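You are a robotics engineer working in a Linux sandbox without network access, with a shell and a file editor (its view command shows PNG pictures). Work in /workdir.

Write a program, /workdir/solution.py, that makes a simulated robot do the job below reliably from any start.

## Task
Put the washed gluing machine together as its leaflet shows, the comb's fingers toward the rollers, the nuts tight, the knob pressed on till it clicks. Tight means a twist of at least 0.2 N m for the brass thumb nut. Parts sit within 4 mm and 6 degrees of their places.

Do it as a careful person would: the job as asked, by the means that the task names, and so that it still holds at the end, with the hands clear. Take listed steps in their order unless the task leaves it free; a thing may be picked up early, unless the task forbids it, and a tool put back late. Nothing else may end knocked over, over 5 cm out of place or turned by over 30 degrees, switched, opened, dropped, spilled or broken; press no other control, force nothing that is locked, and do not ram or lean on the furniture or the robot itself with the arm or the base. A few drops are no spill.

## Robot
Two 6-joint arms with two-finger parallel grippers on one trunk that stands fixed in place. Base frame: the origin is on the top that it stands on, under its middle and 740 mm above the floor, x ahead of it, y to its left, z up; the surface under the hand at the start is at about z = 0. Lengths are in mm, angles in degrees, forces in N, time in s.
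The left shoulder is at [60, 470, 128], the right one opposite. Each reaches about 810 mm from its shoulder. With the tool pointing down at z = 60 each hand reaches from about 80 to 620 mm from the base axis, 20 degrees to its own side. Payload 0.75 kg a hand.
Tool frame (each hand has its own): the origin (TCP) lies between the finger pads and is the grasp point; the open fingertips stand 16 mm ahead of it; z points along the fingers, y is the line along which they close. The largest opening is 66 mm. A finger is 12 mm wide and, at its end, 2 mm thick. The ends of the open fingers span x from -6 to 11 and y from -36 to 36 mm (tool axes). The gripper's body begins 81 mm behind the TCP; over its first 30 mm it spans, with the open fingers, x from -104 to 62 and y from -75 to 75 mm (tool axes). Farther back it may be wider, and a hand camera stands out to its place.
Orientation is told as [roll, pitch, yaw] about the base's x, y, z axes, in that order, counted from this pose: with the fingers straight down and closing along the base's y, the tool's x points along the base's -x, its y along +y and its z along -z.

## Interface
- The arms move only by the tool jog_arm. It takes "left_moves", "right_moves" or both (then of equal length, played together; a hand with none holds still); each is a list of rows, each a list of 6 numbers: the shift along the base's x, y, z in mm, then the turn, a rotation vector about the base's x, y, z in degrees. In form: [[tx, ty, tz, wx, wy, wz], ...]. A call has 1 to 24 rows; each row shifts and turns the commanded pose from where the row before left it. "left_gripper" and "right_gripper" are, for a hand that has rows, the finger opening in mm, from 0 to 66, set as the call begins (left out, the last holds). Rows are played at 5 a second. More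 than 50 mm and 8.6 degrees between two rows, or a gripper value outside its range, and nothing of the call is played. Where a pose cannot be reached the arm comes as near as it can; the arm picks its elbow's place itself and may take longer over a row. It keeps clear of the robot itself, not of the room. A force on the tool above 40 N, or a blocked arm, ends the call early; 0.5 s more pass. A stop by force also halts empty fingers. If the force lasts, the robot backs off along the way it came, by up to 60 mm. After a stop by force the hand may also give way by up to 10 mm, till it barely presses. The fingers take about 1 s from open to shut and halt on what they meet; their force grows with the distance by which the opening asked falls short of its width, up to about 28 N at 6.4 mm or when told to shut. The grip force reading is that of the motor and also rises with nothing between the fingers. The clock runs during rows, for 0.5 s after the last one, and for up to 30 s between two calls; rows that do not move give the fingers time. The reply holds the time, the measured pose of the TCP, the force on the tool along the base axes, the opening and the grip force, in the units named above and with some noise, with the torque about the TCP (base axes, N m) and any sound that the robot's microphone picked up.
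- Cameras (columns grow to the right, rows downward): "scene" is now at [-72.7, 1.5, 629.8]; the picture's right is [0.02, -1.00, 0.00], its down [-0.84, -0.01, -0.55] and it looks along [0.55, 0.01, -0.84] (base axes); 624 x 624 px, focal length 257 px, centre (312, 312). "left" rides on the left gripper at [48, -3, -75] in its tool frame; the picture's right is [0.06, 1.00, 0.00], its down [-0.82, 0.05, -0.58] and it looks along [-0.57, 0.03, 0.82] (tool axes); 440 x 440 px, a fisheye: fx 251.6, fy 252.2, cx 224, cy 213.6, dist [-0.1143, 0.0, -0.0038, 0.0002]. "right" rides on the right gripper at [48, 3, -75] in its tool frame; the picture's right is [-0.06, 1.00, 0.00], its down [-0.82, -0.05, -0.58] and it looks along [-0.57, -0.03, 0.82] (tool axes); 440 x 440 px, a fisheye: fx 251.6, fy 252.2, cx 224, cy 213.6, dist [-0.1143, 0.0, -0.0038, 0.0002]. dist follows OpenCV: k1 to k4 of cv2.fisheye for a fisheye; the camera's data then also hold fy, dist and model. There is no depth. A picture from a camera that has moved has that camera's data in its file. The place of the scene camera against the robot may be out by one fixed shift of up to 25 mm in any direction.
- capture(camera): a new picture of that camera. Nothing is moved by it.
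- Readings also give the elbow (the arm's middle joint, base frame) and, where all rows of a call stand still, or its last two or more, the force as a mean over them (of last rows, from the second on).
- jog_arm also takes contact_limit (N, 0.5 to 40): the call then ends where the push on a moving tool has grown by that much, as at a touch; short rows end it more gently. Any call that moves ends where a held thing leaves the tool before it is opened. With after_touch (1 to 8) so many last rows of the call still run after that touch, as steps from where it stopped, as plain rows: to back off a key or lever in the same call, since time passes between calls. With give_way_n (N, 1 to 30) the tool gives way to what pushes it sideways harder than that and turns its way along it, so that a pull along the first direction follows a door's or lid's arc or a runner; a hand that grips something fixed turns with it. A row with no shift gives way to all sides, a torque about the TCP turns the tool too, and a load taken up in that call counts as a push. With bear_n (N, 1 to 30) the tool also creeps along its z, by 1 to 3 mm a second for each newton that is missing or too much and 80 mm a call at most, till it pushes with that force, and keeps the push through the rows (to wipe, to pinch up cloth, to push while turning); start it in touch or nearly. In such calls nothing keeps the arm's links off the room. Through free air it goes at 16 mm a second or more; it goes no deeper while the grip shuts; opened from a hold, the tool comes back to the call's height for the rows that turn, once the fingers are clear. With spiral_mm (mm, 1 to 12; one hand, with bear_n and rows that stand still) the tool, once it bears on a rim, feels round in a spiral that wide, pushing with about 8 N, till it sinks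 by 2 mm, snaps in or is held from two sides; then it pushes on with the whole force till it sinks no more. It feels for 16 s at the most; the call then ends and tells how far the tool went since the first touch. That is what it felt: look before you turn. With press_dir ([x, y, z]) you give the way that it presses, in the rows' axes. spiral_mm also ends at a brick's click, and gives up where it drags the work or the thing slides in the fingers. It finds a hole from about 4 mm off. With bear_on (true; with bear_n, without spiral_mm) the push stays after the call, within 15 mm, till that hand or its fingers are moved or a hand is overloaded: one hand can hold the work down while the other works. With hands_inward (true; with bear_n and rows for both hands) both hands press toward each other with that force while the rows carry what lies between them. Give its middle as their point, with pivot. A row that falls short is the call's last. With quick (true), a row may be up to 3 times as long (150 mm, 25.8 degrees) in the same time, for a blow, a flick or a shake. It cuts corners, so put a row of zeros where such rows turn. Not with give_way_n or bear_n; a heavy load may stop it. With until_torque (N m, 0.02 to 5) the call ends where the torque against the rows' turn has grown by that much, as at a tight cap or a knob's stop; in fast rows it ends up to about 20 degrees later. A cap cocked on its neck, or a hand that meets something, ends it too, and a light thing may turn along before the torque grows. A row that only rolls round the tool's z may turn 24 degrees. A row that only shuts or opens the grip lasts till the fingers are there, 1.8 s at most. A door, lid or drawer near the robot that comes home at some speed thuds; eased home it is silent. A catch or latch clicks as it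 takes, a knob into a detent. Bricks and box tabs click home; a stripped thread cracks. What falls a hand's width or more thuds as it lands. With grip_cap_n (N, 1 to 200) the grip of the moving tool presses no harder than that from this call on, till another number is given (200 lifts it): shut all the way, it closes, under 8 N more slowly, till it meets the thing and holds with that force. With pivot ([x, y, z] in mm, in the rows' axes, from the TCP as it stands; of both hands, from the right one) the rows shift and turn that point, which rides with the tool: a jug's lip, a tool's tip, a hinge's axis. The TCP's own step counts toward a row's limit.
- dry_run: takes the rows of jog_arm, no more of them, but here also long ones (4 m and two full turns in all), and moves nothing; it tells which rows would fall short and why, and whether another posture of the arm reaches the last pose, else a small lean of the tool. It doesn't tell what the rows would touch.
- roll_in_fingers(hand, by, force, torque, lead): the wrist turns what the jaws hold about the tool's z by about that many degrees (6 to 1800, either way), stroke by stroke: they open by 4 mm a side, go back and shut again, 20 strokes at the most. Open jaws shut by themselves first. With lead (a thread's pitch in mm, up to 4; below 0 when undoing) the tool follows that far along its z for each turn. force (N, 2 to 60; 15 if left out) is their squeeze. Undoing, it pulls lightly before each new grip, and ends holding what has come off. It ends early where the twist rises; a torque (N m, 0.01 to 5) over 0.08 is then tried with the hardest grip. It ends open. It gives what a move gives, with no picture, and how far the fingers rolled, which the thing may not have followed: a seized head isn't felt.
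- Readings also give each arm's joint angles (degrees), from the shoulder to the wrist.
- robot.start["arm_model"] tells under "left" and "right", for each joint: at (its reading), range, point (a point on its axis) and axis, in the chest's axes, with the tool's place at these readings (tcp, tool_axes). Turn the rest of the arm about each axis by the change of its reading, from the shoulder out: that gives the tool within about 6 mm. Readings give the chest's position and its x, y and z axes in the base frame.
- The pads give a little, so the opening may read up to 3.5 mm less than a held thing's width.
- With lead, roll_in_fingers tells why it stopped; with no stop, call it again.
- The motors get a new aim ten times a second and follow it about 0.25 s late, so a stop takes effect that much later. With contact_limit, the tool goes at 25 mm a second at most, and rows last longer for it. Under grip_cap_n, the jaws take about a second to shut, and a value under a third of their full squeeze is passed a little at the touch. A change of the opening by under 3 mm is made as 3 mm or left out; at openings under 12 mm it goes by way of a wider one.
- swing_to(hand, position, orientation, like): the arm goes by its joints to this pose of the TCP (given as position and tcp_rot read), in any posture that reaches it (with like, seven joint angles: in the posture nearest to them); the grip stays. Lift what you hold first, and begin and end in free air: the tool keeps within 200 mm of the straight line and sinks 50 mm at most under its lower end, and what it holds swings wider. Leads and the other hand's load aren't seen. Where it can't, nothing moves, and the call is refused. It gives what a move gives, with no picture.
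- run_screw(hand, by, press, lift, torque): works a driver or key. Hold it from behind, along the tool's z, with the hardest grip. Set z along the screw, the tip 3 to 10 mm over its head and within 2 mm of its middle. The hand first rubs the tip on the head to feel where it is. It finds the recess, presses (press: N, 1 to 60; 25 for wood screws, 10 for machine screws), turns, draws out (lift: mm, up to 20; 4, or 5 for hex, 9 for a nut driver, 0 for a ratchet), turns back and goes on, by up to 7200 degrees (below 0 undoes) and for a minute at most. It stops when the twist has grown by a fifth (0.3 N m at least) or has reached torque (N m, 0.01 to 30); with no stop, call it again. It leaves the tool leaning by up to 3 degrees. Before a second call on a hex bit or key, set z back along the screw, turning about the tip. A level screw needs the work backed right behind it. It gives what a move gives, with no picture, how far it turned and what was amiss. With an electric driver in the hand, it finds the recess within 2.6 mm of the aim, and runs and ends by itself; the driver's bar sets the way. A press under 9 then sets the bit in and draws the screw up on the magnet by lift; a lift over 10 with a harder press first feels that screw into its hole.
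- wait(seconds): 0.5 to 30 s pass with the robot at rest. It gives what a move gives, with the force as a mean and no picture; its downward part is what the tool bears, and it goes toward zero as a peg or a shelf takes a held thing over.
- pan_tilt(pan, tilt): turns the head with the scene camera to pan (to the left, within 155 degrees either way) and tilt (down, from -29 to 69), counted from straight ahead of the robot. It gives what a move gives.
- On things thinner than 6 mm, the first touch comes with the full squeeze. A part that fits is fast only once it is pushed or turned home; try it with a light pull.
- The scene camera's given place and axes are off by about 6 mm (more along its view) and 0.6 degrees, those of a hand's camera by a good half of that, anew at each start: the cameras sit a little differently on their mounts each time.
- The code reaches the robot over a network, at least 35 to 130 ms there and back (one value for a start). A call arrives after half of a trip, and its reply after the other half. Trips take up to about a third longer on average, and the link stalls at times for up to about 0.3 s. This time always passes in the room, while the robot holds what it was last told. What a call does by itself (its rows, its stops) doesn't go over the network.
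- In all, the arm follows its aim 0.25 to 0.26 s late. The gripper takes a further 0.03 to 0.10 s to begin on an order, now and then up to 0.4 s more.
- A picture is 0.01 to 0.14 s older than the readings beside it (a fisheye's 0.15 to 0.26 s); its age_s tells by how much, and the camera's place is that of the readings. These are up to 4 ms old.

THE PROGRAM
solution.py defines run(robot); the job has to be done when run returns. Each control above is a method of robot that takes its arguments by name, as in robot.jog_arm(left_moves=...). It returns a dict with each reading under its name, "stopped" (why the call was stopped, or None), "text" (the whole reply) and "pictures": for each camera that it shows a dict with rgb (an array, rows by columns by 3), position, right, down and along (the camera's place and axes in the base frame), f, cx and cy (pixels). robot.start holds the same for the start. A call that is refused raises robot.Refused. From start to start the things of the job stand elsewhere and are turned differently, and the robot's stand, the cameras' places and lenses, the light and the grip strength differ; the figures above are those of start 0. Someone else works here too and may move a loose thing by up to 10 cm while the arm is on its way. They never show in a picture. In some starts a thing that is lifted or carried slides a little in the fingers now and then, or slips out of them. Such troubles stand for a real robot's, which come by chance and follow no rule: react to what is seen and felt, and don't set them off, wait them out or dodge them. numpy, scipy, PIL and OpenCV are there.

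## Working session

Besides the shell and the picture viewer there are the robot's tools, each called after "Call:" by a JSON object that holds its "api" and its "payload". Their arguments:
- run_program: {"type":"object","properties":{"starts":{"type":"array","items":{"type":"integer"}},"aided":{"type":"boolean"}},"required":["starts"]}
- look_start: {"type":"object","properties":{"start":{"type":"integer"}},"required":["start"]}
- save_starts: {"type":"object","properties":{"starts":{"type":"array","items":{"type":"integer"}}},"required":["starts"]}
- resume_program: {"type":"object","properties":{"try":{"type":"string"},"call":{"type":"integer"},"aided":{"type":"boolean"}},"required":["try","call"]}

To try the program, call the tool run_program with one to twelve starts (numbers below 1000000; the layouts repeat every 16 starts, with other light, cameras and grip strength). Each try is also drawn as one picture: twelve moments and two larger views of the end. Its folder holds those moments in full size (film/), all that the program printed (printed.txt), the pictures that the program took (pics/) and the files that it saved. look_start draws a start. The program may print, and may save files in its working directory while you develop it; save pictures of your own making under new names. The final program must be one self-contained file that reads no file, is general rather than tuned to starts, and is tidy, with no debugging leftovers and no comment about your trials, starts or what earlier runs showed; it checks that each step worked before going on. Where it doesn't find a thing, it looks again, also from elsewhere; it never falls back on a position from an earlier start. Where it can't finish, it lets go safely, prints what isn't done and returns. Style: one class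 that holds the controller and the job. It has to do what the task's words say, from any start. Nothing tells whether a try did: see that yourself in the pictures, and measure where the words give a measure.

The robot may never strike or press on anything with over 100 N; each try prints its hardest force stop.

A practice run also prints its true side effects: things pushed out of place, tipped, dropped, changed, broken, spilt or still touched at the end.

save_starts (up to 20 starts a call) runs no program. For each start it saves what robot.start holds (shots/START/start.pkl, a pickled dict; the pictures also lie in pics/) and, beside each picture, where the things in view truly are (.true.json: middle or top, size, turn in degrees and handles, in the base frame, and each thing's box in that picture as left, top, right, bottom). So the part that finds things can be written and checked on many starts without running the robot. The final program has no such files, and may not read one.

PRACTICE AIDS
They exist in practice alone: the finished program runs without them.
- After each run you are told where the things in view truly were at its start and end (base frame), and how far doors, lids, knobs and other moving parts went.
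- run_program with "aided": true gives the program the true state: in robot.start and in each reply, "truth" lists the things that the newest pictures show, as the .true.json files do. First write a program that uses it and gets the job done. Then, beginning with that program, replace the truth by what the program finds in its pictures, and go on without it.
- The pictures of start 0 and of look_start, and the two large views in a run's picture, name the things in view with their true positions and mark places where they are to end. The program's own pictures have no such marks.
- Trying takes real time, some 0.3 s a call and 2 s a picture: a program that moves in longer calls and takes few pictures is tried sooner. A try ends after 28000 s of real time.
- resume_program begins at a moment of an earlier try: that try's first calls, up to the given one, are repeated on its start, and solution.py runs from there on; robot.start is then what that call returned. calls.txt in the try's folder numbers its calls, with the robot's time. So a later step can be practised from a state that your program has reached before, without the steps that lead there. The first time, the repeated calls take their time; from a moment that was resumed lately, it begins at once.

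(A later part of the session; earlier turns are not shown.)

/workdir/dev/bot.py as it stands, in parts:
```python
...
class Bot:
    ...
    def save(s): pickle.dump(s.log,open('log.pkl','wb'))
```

Call:
{"api": "run_program", "payload": {"starts": [1008,1009,1010,1011,1012,1013,1014,1015]}}

```text
start 1008: the program ran to its end; ended at 1887 s after 1029 calls; force stops 0; side effects: none; picture: runs/056_start1008/film.png
truly, at the start (base frame, mm): glue pan middle [482.0, -75.0, 14.0], turned 92.0 degrees; bronze half bearing middle [157.0, 75.0, 8.0], turned 44.0 degrees; white spacer block middle [400.0, -383.0, 21.0], turned -49.0 degrees; bronze half bearing middle [230.0, -333.0, 8.0], turned -56.0 degrees; black cap bar middle [218.0, -255.0, 6.0], turned -24.0 degrees; bronze half bearing middle [410.0, -177.0, 8.0], turned -88.0 degrees; white spacer block middle [217.0, -165.0, 21.0], turned 94.0 degrees; bronze half bearing middle [305.0, -315.0, 8.0], turned -69.0 degrees; black cap bar middle [406.0, -481.0, 6.0], turned 100.0 degrees; brass glue roller middle [231.0, 277.0, 38.0], turned -177.0 degrees; rubber feed roller middle [300.0, 289.0, 28.0], turned -177.0 degrees; steel metering roller middle [360.0, 293.0, 27.0], turned -177.0 degrees; pick-off comb middle [468.0, 248.0, 22.0], turned 113.0 degrees; brass thumb nut middle [271.0, -396.0, 7.0], turned 132.0 degrees; brass thumb nut middle [392.0, 48.0, 7.0], turned 55.0 degrees; brass thumb nut middle [155.0, -25.0, 7.0], turned -167.0 degrees
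truly, at the end (base frame, mm): glue pan middle [300.0, 1.0, 22.0], turned 91.0 degrees; bronze half bearing middle [300.0, 100.0, 44.0], turned 90.0 degrees; white spacer block middle [300.0, 100.0, 73.0], turned 90.0 degrees; bronze half bearing middle [300.0, -100.0, 102.0], turned -90.0 degrees; black cap bar middle [300.0, -100.0, 117.0], turned -90.0 degrees; white spacer block middle [300.0, -100.0, 73.0], turned 90.0 degrees; bronze half bearing middle [300.0, 100.0, 102.0], turned 90.0 degrees; black cap bar middle [299.0, 100.0, 117.0], turned -90.0 degrees; brass glue roller middle [300.0, -6.0, 52.0], turned 0.0 degrees; rubber feed roller middle [300.0, 0.0, 94.0], turned 0.0 degrees; steel metering roller middle [342.0, -1.0, 52.0], turned 180.0 degrees; pick-off comb middle [263.0, 0.0, 67.0], turned -90.0 degrees; brass thumb nut middle [275.0, -100.0, 130.0], turned 158.0 degrees; brass thumb nut middle [275.0, 100.0, 130.0], turned -32.0 degrees; brass thumb nut middle [325.0, 100.0, 130.0], turned -150.0 degrees; brass thumb nut middle [325.0, -100.0, 130.0], turned -88.0 degrees
The gluing machine is put together.

start 1009: the program ran to its end; ended at 2120 s after 1079 calls; force stops 0; side effects: none; picture: runs/056_start1009/film.png
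truly, at the start (base frame, mm): glue pan middle [438.0, 63.0, 14.0], turned -90.0 degrees; bronze half bearing middle [106.0, 15.0, 8.0], turned 160.0 degrees; white spacer block middle [316.0, 163.0, 21.0], turned 177.0 degrees; bronze half bearing middle [247.0, -305.0, 8.0], turned -53.0 degrees; black cap bar middle [544.0, -462.0, 6.0], turned -86.0 degrees; bronze half bearing middle [270.0, -193.0, 8.0], turned 127.0 degrees; white spacer block middle [557.0, -340.0, 21.0], turned -103.0 degrees; bronze half bearing middle [120.0, -301.0, 8.0], turned -125.0 degrees; black cap bar middle [459.0, -115.0, 6.0], turned 178.0 degrees; brass glue roller middle [261.0, 382.0, 38.0], turned 159.0 degrees; rubber feed roller middle [328.0, 365.0, 28.0], turned 159.0 degrees; steel metering roller middle [384.0, 343.0, 27.0], turned 159.0 degrees; pick-off comb middle [518.0, 360.0, 11.0], turned -91.0 degrees; brass thumb nut middle [268.0, -410.0, 7.0], turned -132.0 degrees; brass thumb nut middle [197.0, -234.0, 7.0], turned -72.0 degrees; brass thumb nut middle [439.0, -339.0, 7.0], turned -89.0 degrees
truly, at the end (base frame, mm): glue pan middle [300.0, -1.0, 22.0], turned -90.0 degrees; bronze half bearing middle [300.0, 100.0, 44.0], turned 90.0 degrees; white spacer block middle [300.0, 100.0, 73.0], turned -90.0 degrees; bronze half bearing middle [300.0, 100.0, 102.0], turned 90.0 degrees; black cap bar middle [300.0, 100.0, 117.0], turned 90.0 degrees; white spacer block middle [300.0, -100.0, 73.0], turned -90.0 degrees; bronze half bearing middle [300.0, -100.0, 102.0], turned 91.0 degrees; black cap bar middle [300.0, -100.0, 117.0], turned 91.0 degrees; brass glue roller middle [300.0, -6.0, 52.0], turned -180.0 degrees; rubber feed roller middle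 [300.0, 0.0, 94.0], turned -180.0 degrees; steel metering roller middle [342.0, 1.0, 52.0], turned 0.0 degrees; pick-off comb middle [262.0, 0.0, 67.0], turned -90.0 degrees; brass thumb nut middle [325.0, -100.0, 130.0], turned -69.0 degrees; brass thumb nut middle [275.0, 100.0, 130.0], turned -28.0 degrees; brass thumb nut middle [275.0, -100.0, 130.0], turned -54.0 degrees; brass thumb nut middle [325.0, 100.0, 130.0], turned 59.0 degrees
Setback: the pan does not go in.
The gluing machine is put together.

start 1010: the program ran to its end; ended at 2477 s after 1145 calls; force stops 0; side effects: none; picture: runs/056_start1010/film.png
truly, at the start (base frame, mm): glue pan middle [457.0, 92.0, 14.0], turned 105.0 degrees; bronze half bearing middle [559.0, -418.0, 8.0], turned 6.0 degrees; white spacer block middle [178.0, -293.0, 21.0], turned -155.0 degrees; bronze half bearing middle [252.0, -333.0, 8.0], turned -99.0 degrees; black cap bar middle [154.0, -103.0, 6.0], turned 86.0 degrees; bronze half bearing middle [443.0, -228.0, 8.0], turned -81.0 degrees; white spacer block middle [539.0, -348.0, 21.0], turned 129.0 degrees; bronze half bearing middle [376.0, -417.0, 8.0], turned -58.0 degrees; black cap bar middle [321.0, -306.0, 6.0], turned 12.0 degrees; brass glue roller middle [159.0, 244.0, 38.0], turned 174.0 degrees; rubber feed roller middle [229.0, 245.0, 28.0], turned 174.0 degrees; steel metering roller middle [289.0, 239.0, 27.0], turned 174.0 degrees; pick-off comb middle [346.0, 214.0, 24.0], turned 77.0 degrees; brass thumb nut middle [390.0, -273.0, 7.0], turned 144.0 degrees; brass thumb nut middle [68.0, -261.0, 7.0], turned -24.0 degrees; brass thumb nut middle [173.0, -192.0, 7.0], turned -152.0 degrees
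truly, at the end (base frame, mm): glue pan middle [300.0, -50.0, 22.0], turned 90.0 degrees; bronze half bearing middle [300.0, 50.0, 44.0], turned -90.0 degrees; white spacer block middle [300.0, 50.0, 73.0], turned -90.0 degrees; bronze half bearing middle [300.0, -150.0, 102.0], turned -90.0 degrees; black cap bar middle [300.0, 50.0, 117.0], turned -90.0 degrees; white spacer block middle [300.0, -150.0, 73.0], turned -90.0 degrees; bronze half bearing middle [300.0, 50.0, 102.0], turned 90.0 degrees; black cap bar middle [300.0, -150.0, 117.0], turned -90.0 degrees; brass glue roller middle [300.0, -56.0, 52.0], turned -180.0 degrees; rubber feed roller middle [300.0, -49.0, 94.0], turned 0.0 degrees; steel metering roller middle [342.0, -51.0, 52.0], turned 180.0 degrees; pick-off comb middle [262.0, -51.0, 67.0], turned -90.0 degrees; brass thumb nut middle [275.0, -150.0, 130.0], turned 180.0 degrees; brass thumb nut middle [325.0, 50.0, 130.0], turned -12.0 degrees; brass thumb nut middle [275.0, 50.0, 130.0], turned -144.0 degrees; brass thumb nut middle [325.0, -150.0, 130.0], turned -26.0 degrees
Setback: no steel roller is seen within reach.
Setback: no steel roller is seen within reach.
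Setback: no steel roller is seen within reach.
The gluing machine is put together.

start 1011: the program ran to its end; ended at 2130 s after 1030 calls; force stops 0; side effects: none; picture: runs/056_start1011/film.png
truly, at the start (base frame, mm): 
truly, at the end (base frame, mm): glue pan middle [301.0, -49.0, 22.0], turned -90.0 degrees; white spacer block middle [300.0, 51.0, 73.0], turned 90.0 degrees; bronze half bearing middle [300.0, 50.0, 102.0], turned 90.0 degrees; black cap bar middle [300.0, 50.0, 117.0], turned 90.0 degrees; bronze half bearing middle [300.0, 51.0, 44.0], turned 90.0 degrees; white spacer block middle [300.0, -150.0, 73.0], turned -90.0 degrees; bronze half bearing middle [300.0, -150.0, 102.0], turned -91.0 degrees; black cap bar middle [300.0, -150.0, 117.0], turned -90.0 degrees; brass glue roller middle [300.0, -56.0, 52.0], turned 180.0 degrees; rubber feed roller middle [299.0, -48.0, 94.0], turned 0.0 degrees; steel metering roller middle [342.0, -51.0, 52.0], turned 180.0 degrees; pick-off comb middle [263.0, -50.0, 67.0], turned -90.0 degrees; brass thumb nut middle [275.0, -150.0, 130.0], turned -79.0 degrees; brass thumb nut middle [325.0, 50.0, 130.0], turned 65.0 degrees; brass thumb nut middle [325.0, -150.0, 130.0], turned -177.0 degrees; brass thumb nut middle [275.0, 50.0, 130.0], turned 2.0 degrees
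Setback: no comb is seen within reach.
Setback: no comb is seen within reach.
Setback: the right arm was halted: stopped in row 4 (right hand): the held thing left the tool; the commanded pose is now the measured one.
The gluing machine is put together.

start 1012: the program ran to its end; ended at 2448 s after 1221 calls; force stops 0; side effects: none; picture: runs/056_start1012/film.png
truly, at the start (base frame, mm): glue pan middle [451.0, -44.0, 14.0], turned 95.0 degrees; bronze half bearing middle [167.0, -90.0, 8.0], turned -143.0 degrees; white spacer block middle [312.0, -285.0, 21.0], turned 158.0 degrees; bronze half bearing middle [119.0, -324.0, 8.0], turned -130.0 degrees; black cap bar middle [445.0, -175.0, 6.0], turned -67.0 degrees; bronze half bearing middle [164.0, -226.0, 8.0], turned -60.0 degrees; white spacer block middle [254.0, -517.0, 21.0], turned -1.0 degrees; bronze half bearing middle [278.0, -350.0, 8.0], turned -125.0 degrees; black cap bar middle [476.0, -349.0, 6.0], turned 105.0 degrees; brass glue roller middle [159.0, 262.0, 38.0], turned 178.0 degrees; rubber feed roller middle [228.0, 267.0, 28.0], turned 178.0 degrees; steel metering roller middle [288.0, 264.0, 27.0], turned 178.0 degrees; pick-off comb middle [498.0, 275.0, 11.0], turned 89.0 degrees; brass thumb nut middle [378.0, -384.0, 7.0], turned -1.0 degrees; brass thumb nut middle [208.0, -543.0, 7.0], turned -2.0 degrees; brass thumb nut middle [333.0, -384.0, 7.0], turned -77.0 degrees
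truly, at the end (base frame, mm): glue pan middle [301.0, -49.0, 22.0], turned 90.0 degrees; white spacer block middle [300.0, 50.0, 73.0], turned -90.0 degrees; bronze half bearing middle [300.0, -150.0, 102.0], turned -90.0 degrees; black cap bar middle [300.0, -150.0, 117.0], turned 90.0 degrees; bronze half bearing middle [300.0, 50.0, 44.0], turned -90.0 degrees; white spacer block middle [300.0, -150.0, 73.0], turned -90.0 degrees; bronze half bearing middle [300.0, 50.0, 102.0], turned 90.0 degrees; black cap bar middle [300.0, 50.0, 117.0], turned -89.0 degrees; brass glue roller middle [300.0, -56.0, 52.0], turned 180.0 degrees; rubber feed roller middle [300.0, -50.0, 94.0], turned 0.0 degrees; steel metering roller middle [342.0, -51.0, 52.0], turned 0.0 degrees; pick-off comb middle [263.0, -50.0, 67.0], turned -90.0 degrees; brass thumb nut middle [275.0, 50.0, 130.0], turned 102.0 degrees; brass thumb nut middle [275.0, -150.0, 130.0], turned -117.0 degrees; brass thumb nut middle [325.0, 50.0, 130.0], turned 13.0 degrees; brass thumb nut middle [325.0, -150.0, 130.0], turned 34.0 degrees
Setback: the bearing slipped out of the left hand.
Setback: the nut slipped out of the right hand.
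The gluing machine is put together.

start 1013: the program ran to its end; ended at 2439 s after 1159 calls; force stops 0; side effects: none; picture: runs/056_start1013/film.png
truly, at the start (base frame, mm): glue pan middle [474.0, 17.0, 14.0], turned -94.0 degrees; bronze half bearing middle [491.0, -535.0, 8.0], turned 41.0 degrees; white spacer block middle [269.0, -450.0, 21.0], turned -48.0 degrees; bronze half bearing middle [306.0, -320.0, 8.0], turned -71.0 degrees; black cap bar middle [444.0, -149.0, 6.0], turned 46.0 degrees; bronze half bearing middle [256.0, -213.0, 8.0], turned -90.0 degrees; white spacer block middle [217.0, -95.0, 21.0], turned -174.0 degrees; bronze half bearing middle [149.0, -363.0, 8.0], turned -96.0 degrees; black cap bar middle [381.0, -390.0, 6.0], turned 122.0 degrees; brass glue roller middle [180.0, 287.0, 38.0], turned 175.0 degrees; rubber feed roller middle [250.0, 288.0, 28.0], turned 175.0 degrees; steel metering roller middle [310.0, 282.0, 27.0], turned 175.0 degrees; pick-off comb middle [452.0, 310.0, 19.0], turned 18.0 degrees; brass thumb nut middle [369.0, -519.0, 7.0], turned -155.0 degrees; brass thumb nut middle [127.0, -86.0, 7.0], turned 8.0 degrees; brass thumb nut middle [229.0, -255.0, 7.0], turned -76.0 degrees
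truly, at the end (base frame, mm): glue pan middle [301.0, -51.0, 22.0], turned -90.0 degrees; bronze half bearing middle [300.0, 50.0, 44.0], turned 90.0 degrees; white spacer block middle [300.0, 50.0, 73.0], turned 90.0 degrees; bronze half bearing middle [300.0, 50.0, 102.0], turned 90.0 degrees; black cap bar middle [300.0, -151.0, 117.0], turned -90.0 degrees; white spacer block middle [300.0, -150.0, 73.0], turned 90.0 degrees; bronze half bearing middle [300.0, -151.0, 102.0], turned 90.0 degrees; black cap bar middle [300.0, 50.0, 117.0], turned -89.0 degrees; brass glue roller middle [300.0, -56.0, 52.0], turned -180.0 degrees; rubber feed roller middle [300.0, -50.0, 94.0], turned -180.0 degrees; steel metering roller middle [342.0, -51.0, 52.0], turned 180.0 degrees; pick-off comb middle [263.0, -51.0, 67.0], turned -90.0 degrees; brass thumb nut middle [325.0, -150.0, 130.0], turned -107.0 degrees; brass thumb nut middle [325.0, 50.0, 130.0], turned 82.0 degrees; brass thumb nut middle [275.0, -150.0, 130.0], turned -58.0 degrees; brass thumb nut middle [275.0, 50.0, 130.0], turned 36.0 degrees
Setback: no bearing is seen within reach.
Setback: the bearing does not lie where it was seen.
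Setback: no bearing is seen within reach.
Setback: no bearing is seen within reach.
The gluing machine is put together.

start 1014: the program ran to its end; ended at 2503 s after 1186 calls; force stops 0; side effects: none; picture: runs/056_start1014/film.png
truly, at the start (base frame, mm): 
truly, at the end (base frame, mm): glue pan middle [300.0, 1.0, 22.0], turned -90.0 degrees; bronze half bearing middle [300.0, 100.0, 44.0], turned -90.0 degrees; white spacer block middle [300.0, -100.0, 73.0], turned -90.0 degrees; bronze half bearing middle [300.0, 100.0, 102.0], turned -90.0 degrees; black cap bar middle [300.0, 100.0, 117.0], turned 90.0 degrees; white spacer block middle [300.0, 100.0, 73.0], turned -90.0 degrees; bronze half bearing middle [300.0, -101.0, 102.0], turned -90.0 degrees; black cap bar middle [299.0, -100.0, 117.0], turned 90.0 degrees; brass glue roller middle [300.0, -7.0, 52.0], turned -180.0 degrees; rubber feed roller middle [301.0, 1.0, 94.0], turned 0.0 degrees; steel metering roller middle [342.0, -1.0, 52.0], turned -180.0 degrees; pick-off comb middle [263.0, 0.0, 67.0], turned -90.0 degrees; brass thumb nut middle [325.0, 100.0, 130.0], turned -10.0 degrees; brass thumb nut middle [325.0, -100.0, 130.0], turned 162.0 degrees; brass thumb nut middle [275.0, -100.0, 130.0], turned -88.0 degrees; brass thumb nut middle [275.0, 100.0, 130.0], turned 36.0 degrees
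Setback: the bearing slipped out of the right hand.
Setback: the knob is not seen in the fingers.
Setback: the knob slipped out of the right hand.
The gluing machine is put together.

start 1015: the program ran to its end; ended at 1994 s after 1054 calls; force stops 0; side effects: none; picture: runs/056_start1015/film.png
truly, at the start (base frame, mm): 
truly, at the end (base frame, mm): glue pan middle [301.0, -49.0, 22.0], turned 90.0 degrees; bronze half bearing middle [300.0, 50.0, 44.0], turned 90.0 degrees; white spacer block middle [300.0, -150.0, 73.0], turned 90.0 degrees; bronze half bearing middle [300.0, 50.0, 102.0], turned 90.0 degrees; black cap bar middle [300.0, 50.0, 117.0], turned -90.0 degrees; white spacer block middle [300.0, 50.0, 73.0], turned -90.0 degrees; bronze half bearing middle [300.0, -150.0, 102.0], turned -90.0 degrees; black cap bar middle [300.0, -150.0, 117.0], turned 90.0 degrees; brass glue roller middle [300.0, -56.0, 52.0], turned -180.0 degrees; rubber feed roller middle [300.0, -51.0, 94.0], turned -180.0 degrees; steel metering roller middle [342.0, -49.0, 52.0], turned 180.0 degrees; pick-off comb middle [263.0, -50.0, 67.0], turned -90.0 degrees; brass thumb nut middle [325.0, 50.0, 130.0], turned 31.0 degrees; brass thumb nut middle [275.0, 50.0, 130.0], turned 167.0 degrees; brass thumb nut middle [325.0, -150.0, 130.0], turned -161.0 degrees; brass thumb nut middle [275.0, -150.0, 130.0], turned -149.0 degrees
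The gluing machine is put together.
```

View /workdir/runs/056_start1014/film.png

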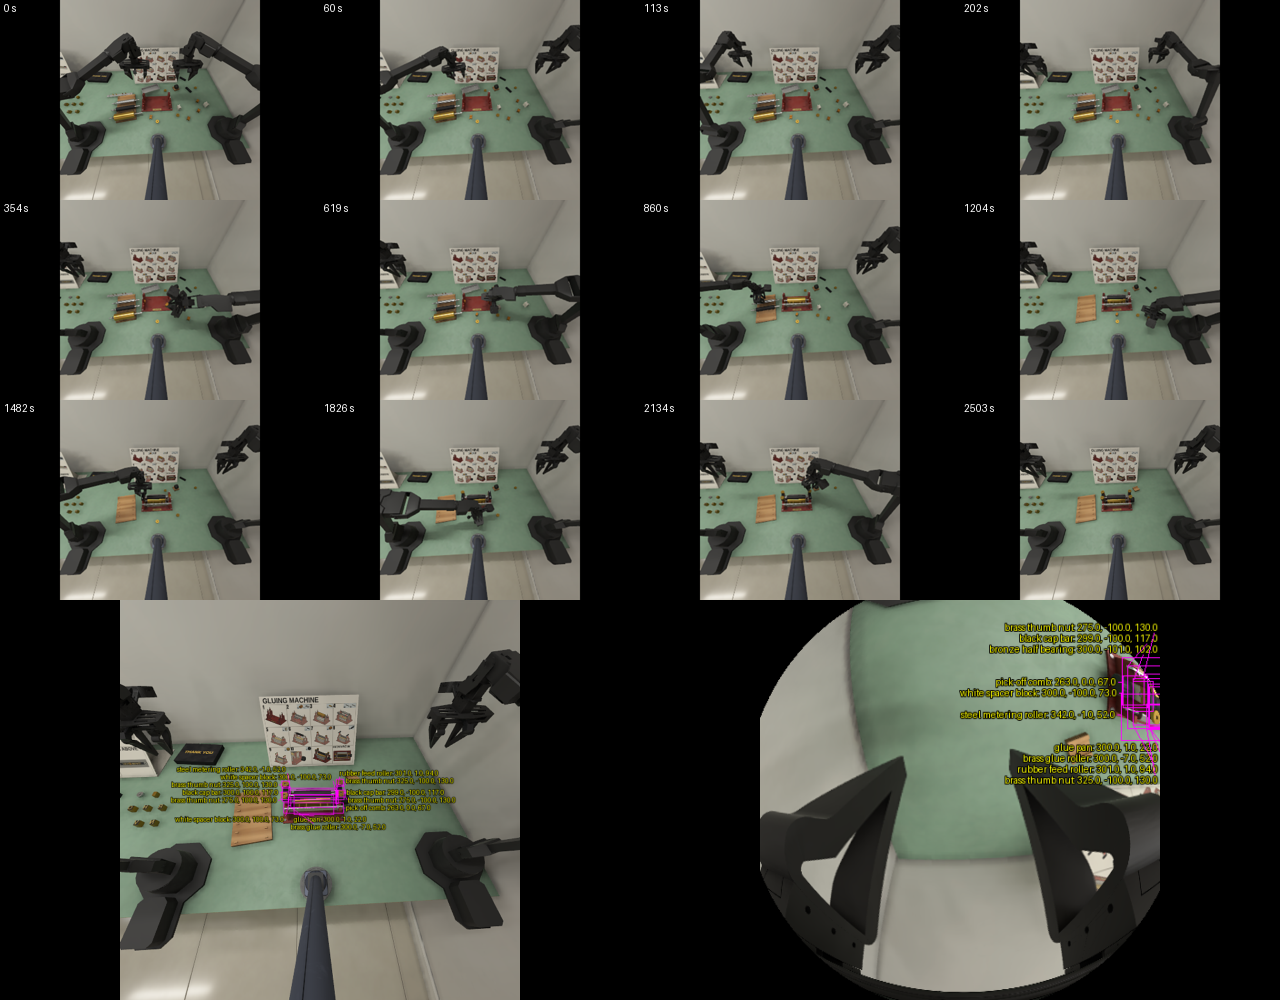

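```bash
cd /workdir; ls runs/056_start1014 runs/056_start1014/film; cat runs/056_start1014/printed.txt; tail -5 runs/056_start1014/calls.txt | cut -c1-300; df -h /workdir | tail -1
```

```text
runs/056_start1014:
calls.txt
film
film.png
pics
printed.txt
solution.py

runs/056_start1014/film:
00_0s.png
01_60s.png
02_113s.png
03_202s.png
04_354s.png
05_619s.png
06_860s.png
07_1204s.png
08_1482s.png
09_1826s.png
10_2134s.png
11_2503s.png
Setback: the bearing slipped out of the right hand.
Setback: the knob is not seen in the fingers.
Setback: the knob slipped out of the right hand.
The gluing machine is put together.
1182 2493.7 s jog_arm
1183 2494.7 s jog_arm
1184 2496.3 s jog_arm
1185 2496.4 s capture
1186 2503.1 s jog_arm
/dev/vda        252G   15G   68G  18% /
```

```bash
cd /workdir; cat > dev/lastpics.py <<'E'
import sys,glob,os
from PIL import Image, ImageDraw
runs=sorted(glob.glob('/workdir/runs/%s_*'%sys.argv[1]))
W=330
im=Image.new('RGB',(4*W,((len(runs)+1)//2)*W))
for i,r in enumerate(runs):
    ps=sorted(glob.glob(r+'/pics/*.png'),key=lambda p:int(os.path.basename(p).split('_')[0]))
    a=Image.open(ps[-1]).convert('RGB').resize((W,W),Image.LANCZOS)
    f=sorted(glob.glob(r+'/film/*.png'))[-1]
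    b=Image.open(f).convert('RGB'); s=b.size[0]/624
    b=b.crop([int(s*v) for v in (230,230,430,430)]).resize((W,W),Image.LANCZOS)
    x,y=(i%2)*2*W,(i//2)*W
    im.paste(a,(x,y)); im.paste(b,(x+W,y))
    ImageDraw.Draw(im).text((x+3,y+3),os.path.basename(r)+' '+os.path.basename(ps[-1]),fill=(255,255,0))
im.save('/tmp/a.png')
E
python dev/lastpics.py 056; ls runs/056_start1014/pics | wc -l
```

```text
542
```

View /tmp/a.png

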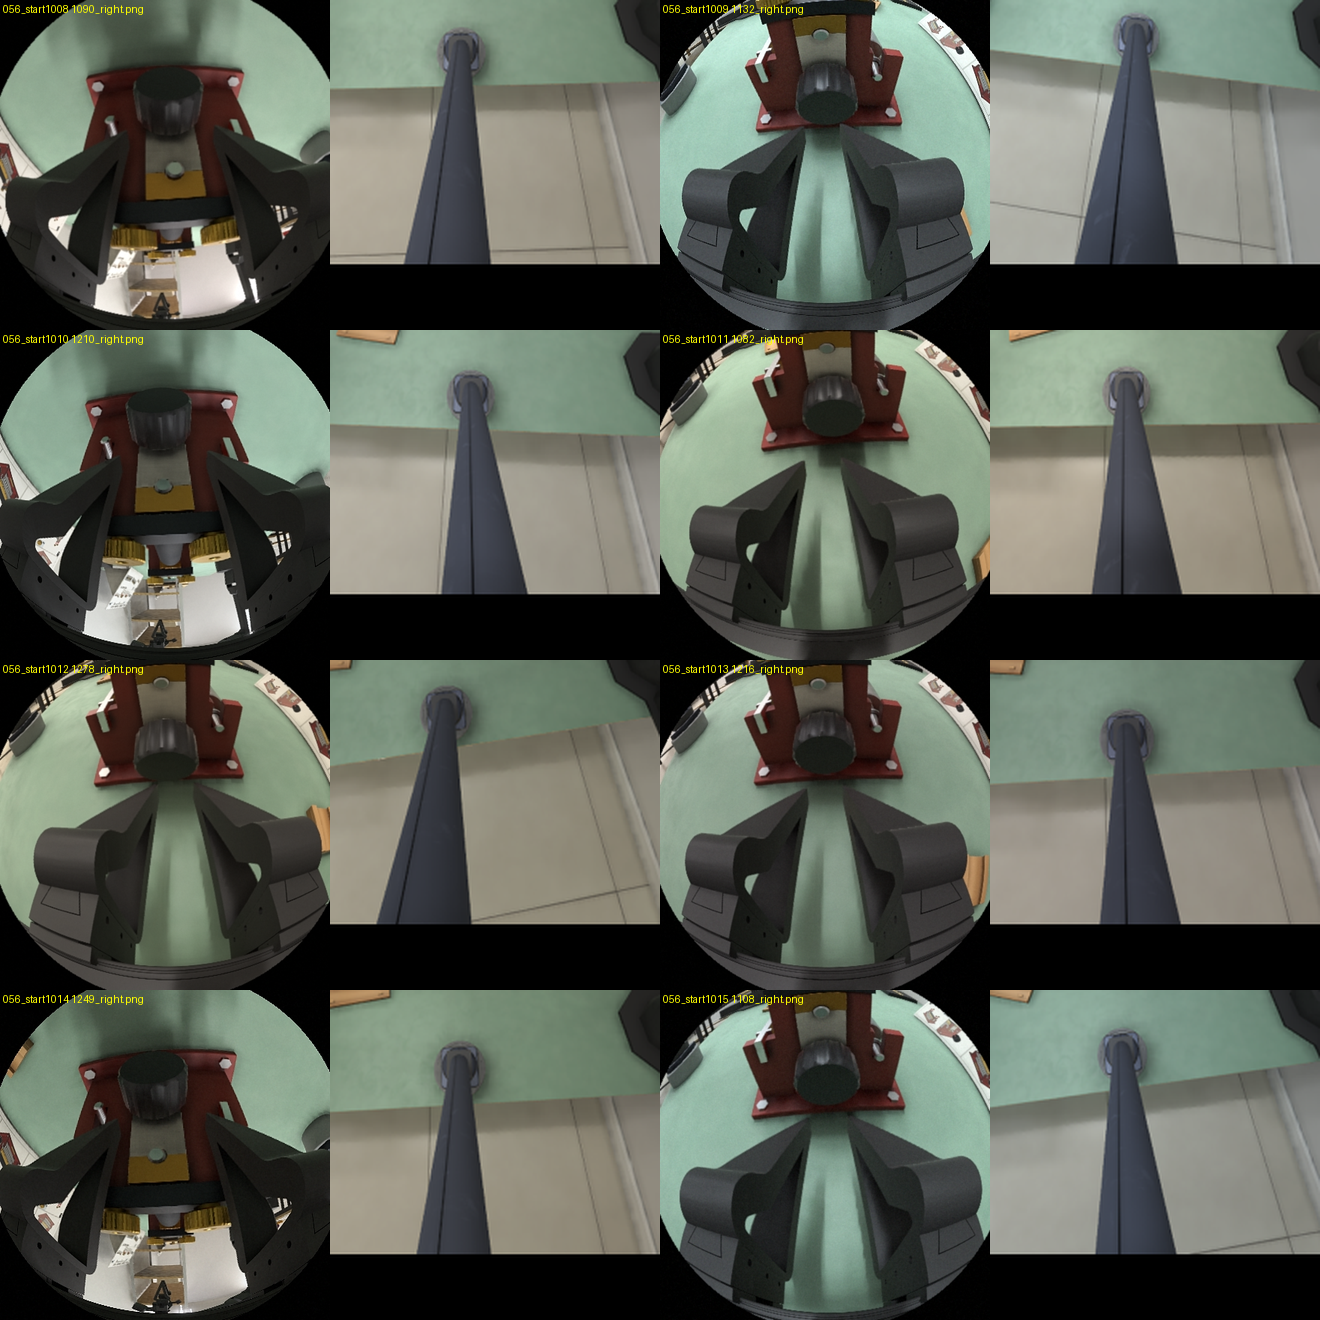

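Call:
{"api": "run_program", "payload": {"starts": [1016,1017,1018,1019,1020,1021,1022,1023]}}

```text
start 1016: the program ran to its end; ended at 2633 s after 1232 calls; force stops 0; side effects: none; picture: runs/057_start1016/film.png
truly, at the start (base frame, mm): 
truly, at the end (base frame, mm): glue pan middle [201.0, 1.0, 22.0], turned -90.0 degrees; bronze half bearing middle [200.0, 100.0, 44.0], turned -90.0 degrees; white spacer block middle [200.0, 100.0, 73.0], turned -90.0 degrees; bronze half bearing middle [200.0, 100.0, 102.0], turned -90.0 degrees; black cap bar middle [199.0, 101.0, 117.0], turned -90.0 degrees; white spacer block middle [200.0, -100.0, 73.0], turned 90.0 degrees; bronze half bearing middle [200.0, -100.0, 102.0], turned 90.0 degrees; black cap bar middle [200.0, -100.0, 117.0], turned 90.0 degrees; brass glue roller middle [200.0, -6.0, 52.0], turned -180.0 degrees; rubber feed roller middle [200.0, 1.0, 94.0], turned -180.0 degrees; steel metering roller middle [242.0, -1.0, 52.0], turned -180.0 degrees; pick-off comb middle [162.0, -1.0, 67.0], turned -90.0 degrees; brass thumb nut middle [225.0, 100.0, 130.0], turned 63.0 degrees; brass thumb nut middle [175.0, -100.0, 130.0], turned 44.0 degrees; brass thumb nut middle [225.0, -100.0, 130.0], turned -87.0 degrees; brass thumb nut middle [175.0, 100.0, 130.0], turned 175.0 degrees
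Setback: the bearing does not lie where it was seen.
Setback: the bearing slipped out of the right hand.
The gluing machine is put together.

start 1017: the program ran to its end; ended at 1906 s after 979 calls; force stops 0; side effects: none; picture: runs/057_start1017/film.png
truly, at the start (base frame, mm): glue pan middle [462.0, -3.0, 14.0], turned -77.0 degrees; bronze half bearing middle [373.0, -411.0, 8.0], turned -31.0 degrees; white spacer block middle [122.0, -335.0, 21.0], turned -129.0 degrees; bronze half bearing middle [230.0, -333.0, 8.0], turned -91.0 degrees; black cap bar middle [395.0, -215.0, 6.0], turned 73.0 degrees; bronze half bearing middle [133.0, -149.0, 8.0], turned 142.0 degrees; white spacer block middle [183.0, -119.0, 21.0], turned 158.0 degrees; bronze half bearing middle [288.0, -413.0, 8.0], turned -61.0 degrees; black cap bar middle [242.0, -507.0, 6.0], turned -47.0 degrees; brass glue roller middle [244.0, 253.0, 38.0], turned -165.0 degrees; rubber feed roller middle [309.0, 278.0, 28.0], turned -165.0 degrees; steel metering roller middle [367.0, 294.0, 27.0], turned -165.0 degrees; pick-off comb middle [435.0, 312.0, 23.0], turned -75.0 degrees; brass thumb nut middle [352.0, -333.0, 7.0], turned -21.0 degrees; brass thumb nut middle [416.0, -350.0, 7.0], turned -36.0 degrees; brass thumb nut middle [440.0, -411.0, 7.0], turned 124.0 degrees
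truly, at the end (base frame, mm): glue pan middle [301.0, -51.0, 22.0], turned -90.0 degrees; bronze half bearing middle [300.0, 50.0, 44.0], turned 90.0 degrees; white spacer block middle [300.0, -150.0, 73.0], turned -90.0 degrees; bronze half bearing middle [300.0, -150.0, 102.0], turned -90.0 degrees; black cap bar middle [300.0, -150.0, 117.0], turned 90.0 degrees; white spacer block middle [300.0, 50.0, 73.0], turned -90.0 degrees; bronze half bearing middle [300.0, 50.0, 102.0], turned 90.0 degrees; black cap bar middle [299.0, 50.0, 117.0], turned 90.0 degrees; brass glue roller middle [300.0, -57.0, 52.0], turned -180.0 degrees; rubber feed roller middle [300.0, -51.0, 94.0], turned 0.0 degrees; steel metering roller middle [342.0, -51.0, 52.0], turned -180.0 degrees; pick-off comb middle [263.0, -50.0, 67.0], turned -90.0 degrees; brass thumb nut middle [275.0, 50.0, 130.0], turned 28.0 degrees; brass thumb nut middle [275.0, -150.0, 130.0], turned -4.0 degrees; brass thumb nut middle [325.0, 50.0, 130.0], turned -128.0 degrees; brass thumb nut middle [325.0, -150.0, 130.0], turned -145.0 degrees
The gluing machine is put together.

start 1018: the program ran to its end; ended at 3038 s after 1309 calls; force stops 0; side effects: none; picture: runs/057_start1018/film.png
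truly, at the start (base frame, mm): 
truly, at the end (base frame, mm): glue pan middle [300.0, -151.0, 22.0], turned -90.0 degrees; bronze half bearing middle [300.0, -250.0, 44.0], turned 90.0 degrees; white spacer block middle [300.0, -250.0, 73.0], turned -90.0 degrees; bronze half bearing middle [300.0, -250.0, 102.0], turned -91.0 degrees; black cap bar middle [300.0, -250.0, 117.0], turned 89.0 degrees; bronze half bearing middle [300.0, -50.0, 44.0], turned 90.0 degrees; white spacer block middle [300.0, -50.0, 73.0], turned -90.0 degrees; bronze half bearing middle [300.0, -50.0, 102.0], turned -90.0 degrees; black cap bar middle [299.0, -51.0, 117.0], turned -90.0 degrees; brass glue roller middle [300.0, -156.0, 52.0], turned 180.0 degrees; rubber feed roller middle [300.0, -150.0, 94.0], turned 0.0 degrees; steel metering roller middle [342.0, -149.0, 52.0], turned 180.0 degrees; pick-off comb middle [263.0, -150.0, 67.0], turned -90.0 degrees; brass thumb nut middle [325.0, -50.0, 130.0], turned 44.0 degrees; brass thumb nut middle [325.0, -250.0, 130.0], turned -59.0 degrees; brass thumb nut middle [275.0, -250.0, 130.0], turned 60.0 degrees
Setback: the comb slipped out of the left hand.
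Setback: the comb slipped out of the left hand.
Setback: the left arm is at the end of its reach.
Setback: the bearing slipped out of the right hand.
Setback: the bearing slipped out of the right hand.
Setback: no bearing is seen within reach.
Setback: no bearing is seen within reach.
Setback: the right arm was halted: it would meet the robot's body.
Setback: the right arm was halted: stopped in row 4 (right hand): the held thing left the tool; the commanded pose is now the measured one.
The gluing machine is put together.

start 1019: the program ran to its end; ended at 2125 s after 1093 calls; force stops 0; side effects: none; picture: runs/057_start1019/film.png
truly, at the start (base frame, mm): glue pan middle [441.0, -44.0, 14.0], turned 92.0 degrees; bronze half bearing middle [305.0, -264.0, 8.0], turned 111.0 degrees; white spacer block middle [235.0, -444.0, 21.0], turned 75.0 degrees; bronze half bearing middle [223.0, -347.0, 8.0], turned -74.0 degrees; black cap bar middle [191.0, -58.0, 6.0], turned -26.0 degrees; bronze half bearing middle [289.0, -364.0, 8.0], turned -155.0 degrees; white spacer block middle [471.0, -400.0, 21.0], turned 135.0 degrees; bronze half bearing middle [149.0, -344.0, 8.0], turned -86.0 degrees; black cap bar middle [408.0, -494.0, 6.0], turned -149.0 degrees; brass glue roller middle [160.0, 172.0, 38.0], turned -164.0 degrees; rubber feed roller middle [224.0, 199.0, 28.0], turned -164.0 degrees; steel metering roller middle [282.0, 216.0, 27.0], turned -164.0 degrees; pick-off comb middle [499.0, 183.0, 11.0], turned -93.0 degrees; brass thumb nut middle [116.0, -133.0, 7.0], turned 25.0 degrees; brass thumb nut middle [537.0, -439.0, 7.0], turned 9.0 degrees; brass thumb nut middle [487.0, -157.0, 7.0], turned 22.0 degrees
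truly, at the end (base frame, mm): glue pan middle [301.0, -49.0, 22.0], turned 90.0 degrees; white spacer block middle [300.0, 50.0, 73.0], turned -90.0 degrees; bronze half bearing middle [300.0, 50.0, 102.0], turned 90.0 degrees; black cap bar middle [300.0, 50.0, 117.0], turned 90.0 degrees; white spacer block middle [300.0, -150.0, 73.0], turned 90.0 degrees; bronze half bearing middle [300.0, -150.0, 102.0], turned -90.0 degrees; black cap bar middle [299.0, -150.0, 117.0], turned -90.0 degrees; brass glue roller middle [300.0, -56.0, 52.0], turned -180.0 degrees; rubber feed roller middle [300.0, -51.0, 94.0], turned 0.0 degrees; steel metering roller middle [342.0, -50.0, 52.0], turned 180.0 degrees; pick-off comb middle [263.0, -51.0, 67.0], turned -90.0 degrees; brass thumb nut middle [275.0, 50.0, 130.0], turned 14.0 degrees; brass thumb nut middle [325.0, -150.0, 130.0], turned -122.0 degrees; brass thumb nut middle [275.0, -150.0, 130.0], turned -65.0 degrees; brass thumb nut middle [325.0, 50.0, 130.0], turned 72.0 degrees; black winding knob middle [301.0, -177.0, 52.0], turned 0.0 degrees
Setback: the nut is not on its stud.
The gluing machine is put together.

start 1020: the program ran to its end; ended at 1939 s after 1031 calls; force stops 0; side effects: none; picture: runs/057_start1020/film.png
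truly, at the start (base frame, mm): 
truly, at the end (base frame, mm): glue pan middle [199.0, -50.0, 22.0], turned 90.0 degrees; white spacer block middle [200.0, -150.0, 73.0], turned 90.0 degrees; bronze half bearing middle [200.0, -150.0, 102.0], turned -90.0 degrees; black cap bar middle [200.0, 50.0, 117.0], turned -89.0 degrees; bronze half bearing middle [200.0, 50.0, 44.0], turned -90.0 degrees; white spacer block middle [200.0, 50.0, 73.0], turned -90.0 degrees; bronze half bearing middle [200.0, 50.0, 102.0], turned 90.0 degrees; black cap bar middle [200.0, -150.0, 117.0], turned -90.0 degrees; brass glue roller middle [200.0, -56.0, 52.0], turned -180.0 degrees; rubber feed roller middle [200.0, -51.0, 94.0], turned -180.0 degrees; steel metering roller middle [242.0, -51.0, 52.0], turned 180.0 degrees; pick-off comb middle [162.0, -49.0, 67.0], turned -90.0 degrees; brass thumb nut middle [175.0, 50.0, 130.0], turned -112.0 degrees; brass thumb nut middle [175.0, -150.0, 130.0], turned 178.0 degrees; brass thumb nut middle [225.0, -150.0, 130.0], turned -124.0 degrees; brass thumb nut middle [225.0, 50.0, 130.0], turned -3.0 degrees
The gluing machine is put together.

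start 1021: the program ran to its end; ended at 1938 s after 1014 calls; force stops 0; side effects: none; picture: runs/057_start1021/film.png
truly, at the start (base frame, mm): 
truly, at the end (base frame, mm): glue pan middle [301.0, 0.0, 22.0], turned -90.0 degrees; white spacer block middle [300.0, -100.0, 73.0], turned -90.0 degrees; bronze half bearing middle [300.0, 100.0, 102.0], turned 90.0 degrees; black cap bar middle [300.0, -100.0, 117.0], turned -90.0 degrees; bronze half bearing middle [300.0, 100.0, 44.0], turned 90.0 degrees; white spacer block middle [300.0, 100.0, 73.0], turned -90.0 degrees; bronze half bearing middle [300.0, -100.0, 102.0], turned -90.0 degrees; black cap bar middle [300.0, 100.0, 117.0], turned -89.0 degrees; brass glue roller middle [300.0, -7.0, 52.0], turned -180.0 degrees; rubber feed roller middle [301.0, 0.0, 94.0], turned -180.0 degrees; steel metering roller middle [342.0, 1.0, 52.0], turned 180.0 degrees; pick-off comb middle [263.0, 0.0, 67.0], turned -90.0 degrees; brass thumb nut middle [325.0, 100.0, 130.0], turned 126.0 degrees; brass thumb nut middle [325.0, -100.0, 130.0], turned -128.0 degrees; brass thumb nut middle [275.0, 100.0, 130.0], turned 24.0 degrees; brass thumb nut middle [275.0, -100.0, 130.0], turned -179.0 degrees
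Setback: the pan sat badly and was put in anew.
The gluing machine is put together.

start 1022: the program ran to its end; ended at 2425 s after 1216 calls; force stops 1, the hardest at 40 N; side effects: none; picture: runs/057_start1022/film.png
truly, at the start (base frame, mm): glue pan middle [362.0, -109.0, 14.0], turned 103.0 degrees; bronze half bearing middle [101.0, -326.0, 8.0], turned -40.0 degrees; white spacer block middle [268.0, -544.0, 21.0], turned -92.0 degrees; bronze half bearing middle [21.0, -292.0, 8.0], turned -89.0 degrees; black cap bar middle [199.0, -318.0, 6.0], turned 10.0 degrees; bronze half bearing middle [514.0, -420.0, 8.0], turned -150.0 degrees; white spacer block middle [203.0, -236.0, 21.0], turned 41.0 degrees; bronze half bearing middle [235.0, -446.0, 8.0], turned -85.0 degrees; black cap bar middle [239.0, -397.0, 6.0], turned -82.0 degrees; brass glue roller middle [145.0, 218.0, 38.0], turned -164.0 degrees; rubber feed roller middle [210.0, 245.0, 28.0], turned -164.0 degrees; steel metering roller middle [267.0, 262.0, 27.0], turned -164.0 degrees; pick-off comb middle [403.0, 299.0, 19.0], turned 6.0 degrees; brass thumb nut middle [28.0, -224.0, 7.0], turned 136.0 degrees; brass thumb nut middle [367.0, -480.0, 7.0], turned -19.0 degrees; brass thumb nut middle [150.0, -357.0, 7.0], turned -89.0 degrees
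truly, at the end (base frame, mm): glue pan middle [200.0, -49.0, 22.0], turned 90.0 degrees; white spacer block middle [200.0, 50.0, 73.0], turned 90.0 degrees; bronze half bearing middle [200.0, -150.0, 102.0], turned 90.0 degrees; black cap bar middle [200.0, 50.0, 117.0], turned -90.0 degrees; bronze half bearing middle [200.0, 50.0, 44.0], turned 90.0 degrees; white spacer block middle [200.0, -150.0, 73.0], turned -90.0 degrees; bronze half bearing middle [200.0, 50.0, 102.0], turned 90.0 degrees; black cap bar middle [200.0, -150.0, 117.0], turned -90.0 degrees; brass glue roller middle [200.0, -56.0, 52.0], turned -180.0 degrees; rubber feed roller middle [200.0, -48.0, 94.0], turned 0.0 degrees; steel metering roller middle [242.0, -51.0, 52.0], turned 180.0 degrees; pick-off comb middle [163.0, -50.0, 67.0], turned -90.0 degrees; brass thumb nut middle [225.0, 50.0, 130.0], turned 150.0 degrees; brass thumb nut middle [175.0, 50.0, 130.0], turned 76.0 degrees; brass thumb nut middle [225.0, -150.0, 130.0], turned -17.0 degrees; brass thumb nut middle [175.0, -150.0, 130.0], turned -131.0 degrees
Setback: the cap bar slipped out of the right hand.
Setback: the cap bar slipped out of the right hand.
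Setback: the nut slipped out of the right hand.
Setback: the right arm was halted: stopped in row 1 (right hand): the force on the tool passed its limit at 40 N (the readings are from after the stop); the commanded pose is now the measured one.
The gluing machine is put together.

start 1023: the program ran to its end; ended at 2238 s after 1142 calls; force stops 0; side effects: none; picture: runs/057_start1023/film.png
truly, at the start (base frame, mm): glue pan middle [463.0, -14.0, 14.0], turned 80.0 degrees; bronze half bearing middle [394.0, -222.0, 8.0], turned -94.0 degrees; white spacer block middle [437.0, -305.0, 21.0], turned -47.0 degrees; bronze half bearing middle [326.0, -251.0, 8.0], turned -89.0 degrees; black cap bar middle [166.0, -11.0, 6.0], turned 154.0 degrees; bronze half bearing middle [328.0, -462.0, 8.0], turned -121.0 degrees; white spacer block middle [532.0, -407.0, 21.0], turned 76.0 degrees; bronze half bearing middle [298.0, -337.0, 8.0], turned -87.0 degrees; black cap bar middle [185.0, -309.0, 6.0], turned 145.0 degrees; brass glue roller middle [139.0, 206.0, 38.0], turned -176.0 degrees; rubber feed roller middle [208.0, 219.0, 28.0], turned -176.0 degrees; steel metering roller middle [267.0, 223.0, 27.0], turned -176.0 degrees; pick-off comb middle [363.0, 213.0, 11.0], turned 97.0 degrees; brass thumb nut middle [258.0, -548.0, 7.0], turned -73.0 degrees; brass thumb nut middle [85.0, -109.0, 7.0], turned -52.0 degrees; brass thumb nut middle [529.0, -327.0, 7.0], turned -52.0 degrees
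truly, at the end (base frame, mm): glue pan middle [300.0, -49.0, 22.0], turned 90.0 degrees; white spacer block middle [300.0, -150.0, 73.0], turned 90.0 degrees; bronze half bearing middle [300.0, -150.0, 102.0], turned -90.0 degrees; black cap bar middle [299.0, 50.0, 117.0], turned -90.0 degrees; bronze half bearing middle [300.0, 51.0, 44.0], turned 90.0 degrees; white spacer block middle [300.0, 51.0, 73.0], turned -90.0 degrees; bronze half bearing middle [300.0, 50.0, 102.0], turned 90.0 degrees; black cap bar middle [300.0, -150.0, 117.0], turned 91.0 degrees; brass glue roller middle [299.0, -56.0, 52.0], turned 0.0 degrees; rubber feed roller middle [300.0, -48.0, 94.0], turned 0.0 degrees; steel metering roller middle [342.0, -51.0, 52.0], turned -180.0 degrees; pick-off comb middle [262.0, -50.0, 67.0], turned -90.0 degrees; brass thumb nut middle [275.0, -150.0, 130.0], turned -71.0 degrees; brass thumb nut middle [325.0, 50.0, 130.0], turned -169.0 degrees; brass thumb nut middle [325.0, -150.0, 130.0], turned 96.0 degrees; brass thumb nut middle [275.0, 50.0, 130.0], turned -74.0 degrees
Setback: the pan does not lie where it was seen.
Setback: no nut is seen within reach.
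The gluing machine is put together.
```

```bash
cd /workdir; python - <<'E'
import glob,os
from PIL import Image, ImageDraw
runs=sorted(glob.glob('/workdir/runs/05[67]_*'))
W=330
im=Image.new('RGB',(4*W,4*W*2//3))
for i,r in enumerate(runs):
    f=sorted(glob.glob(r+'/film/*.png'))[-1]
    b=Image.open(f).convert('RGB')
    if i==0: print(b.size)
    b=b.crop((240,250,420,370)).resize((W,W*2//3),Image.LANCZOS)
    x,y=(i%4)*W,(i//4)*W*2//3
    im.paste(b,(x,y)); ImageDraw.Draw(im).text((x+3,y+3),os.path.basename(r),fill=(255,255,0))
im.save('/tmp/b.png')
E
python dev/lastpics.py 057
```

```text
(640, 400)
```

View /tmp/b.png

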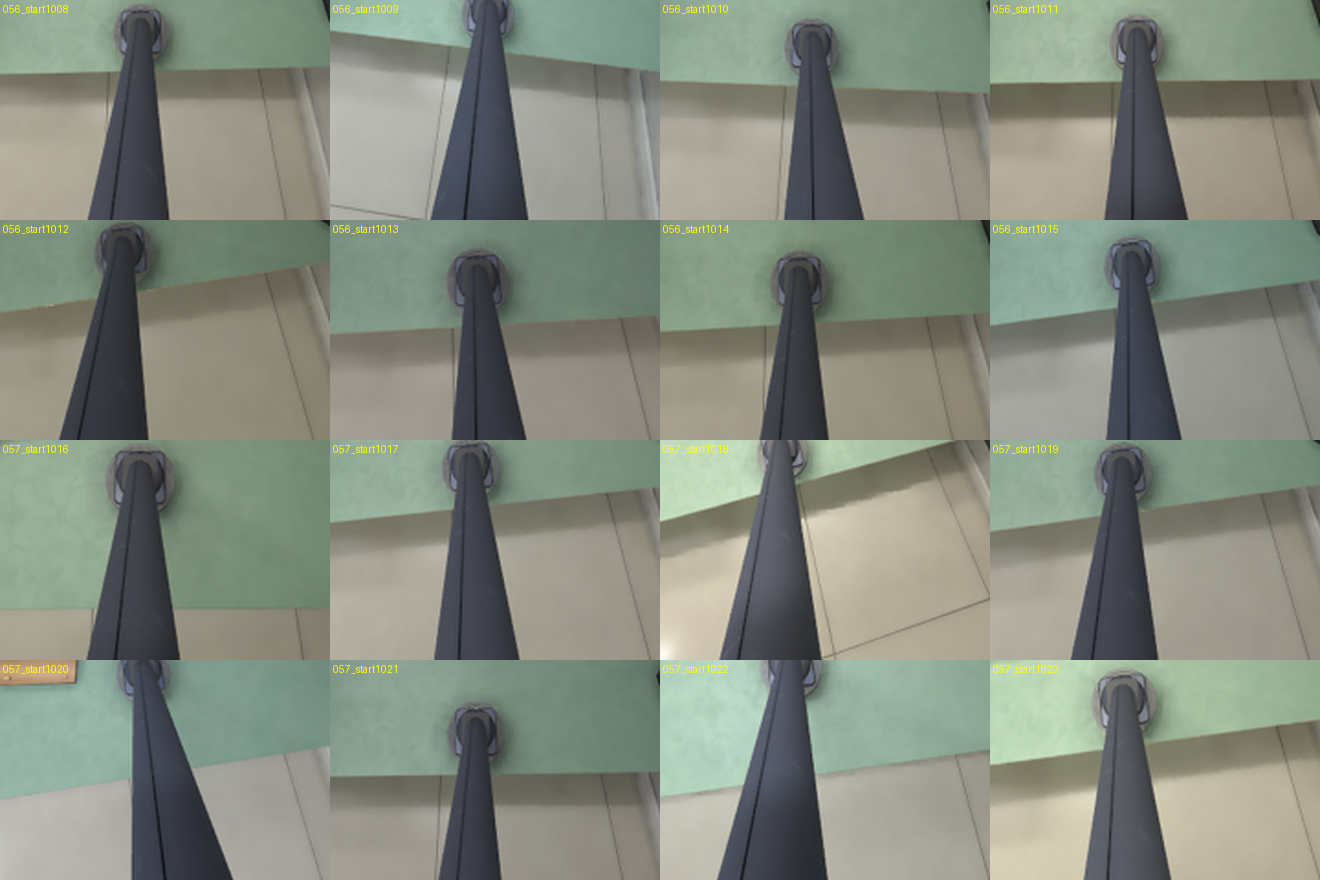

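```bash
cd /workdir; python - <<'E'
import glob,os
import numpy as np
from PIL import Image, ImageDraw
runs=sorted(glob.glob('/workdir/runs/05[67]_*'))
W=330
im=Image.new('RGB',(4*W,4*W*3//4))
for i,r in enumerate(runs):
    f=sorted(glob.glob(r+'/film/*.png'))[-1]
    b=Image.open(f).convert('RGB')
    a=np.asarray(b).astype(int)
    m=(a[...,0]>1.7*a[...,1])&(a[...,0]>50); m[:165]=0; m[:,:250]=0; m[:,420:]=0
    cy,cx=np.median(np.argwhere(m),0).astype(int)
    b=b.crop((cx-64,cy-58,cx+64,cy+38)).resize((W,W*3//4),Image.LANCZOS)
    x,y=(i%4)*W,(i//4)*(W*3//4)
    im.paste(b,(x,y)); ImageDraw.Draw(im).text((x+3,y+3),os.path.basename(r),fill=(0,0,255))
im.save('/tmp/b.png')
E
```

```text
(no output)
```

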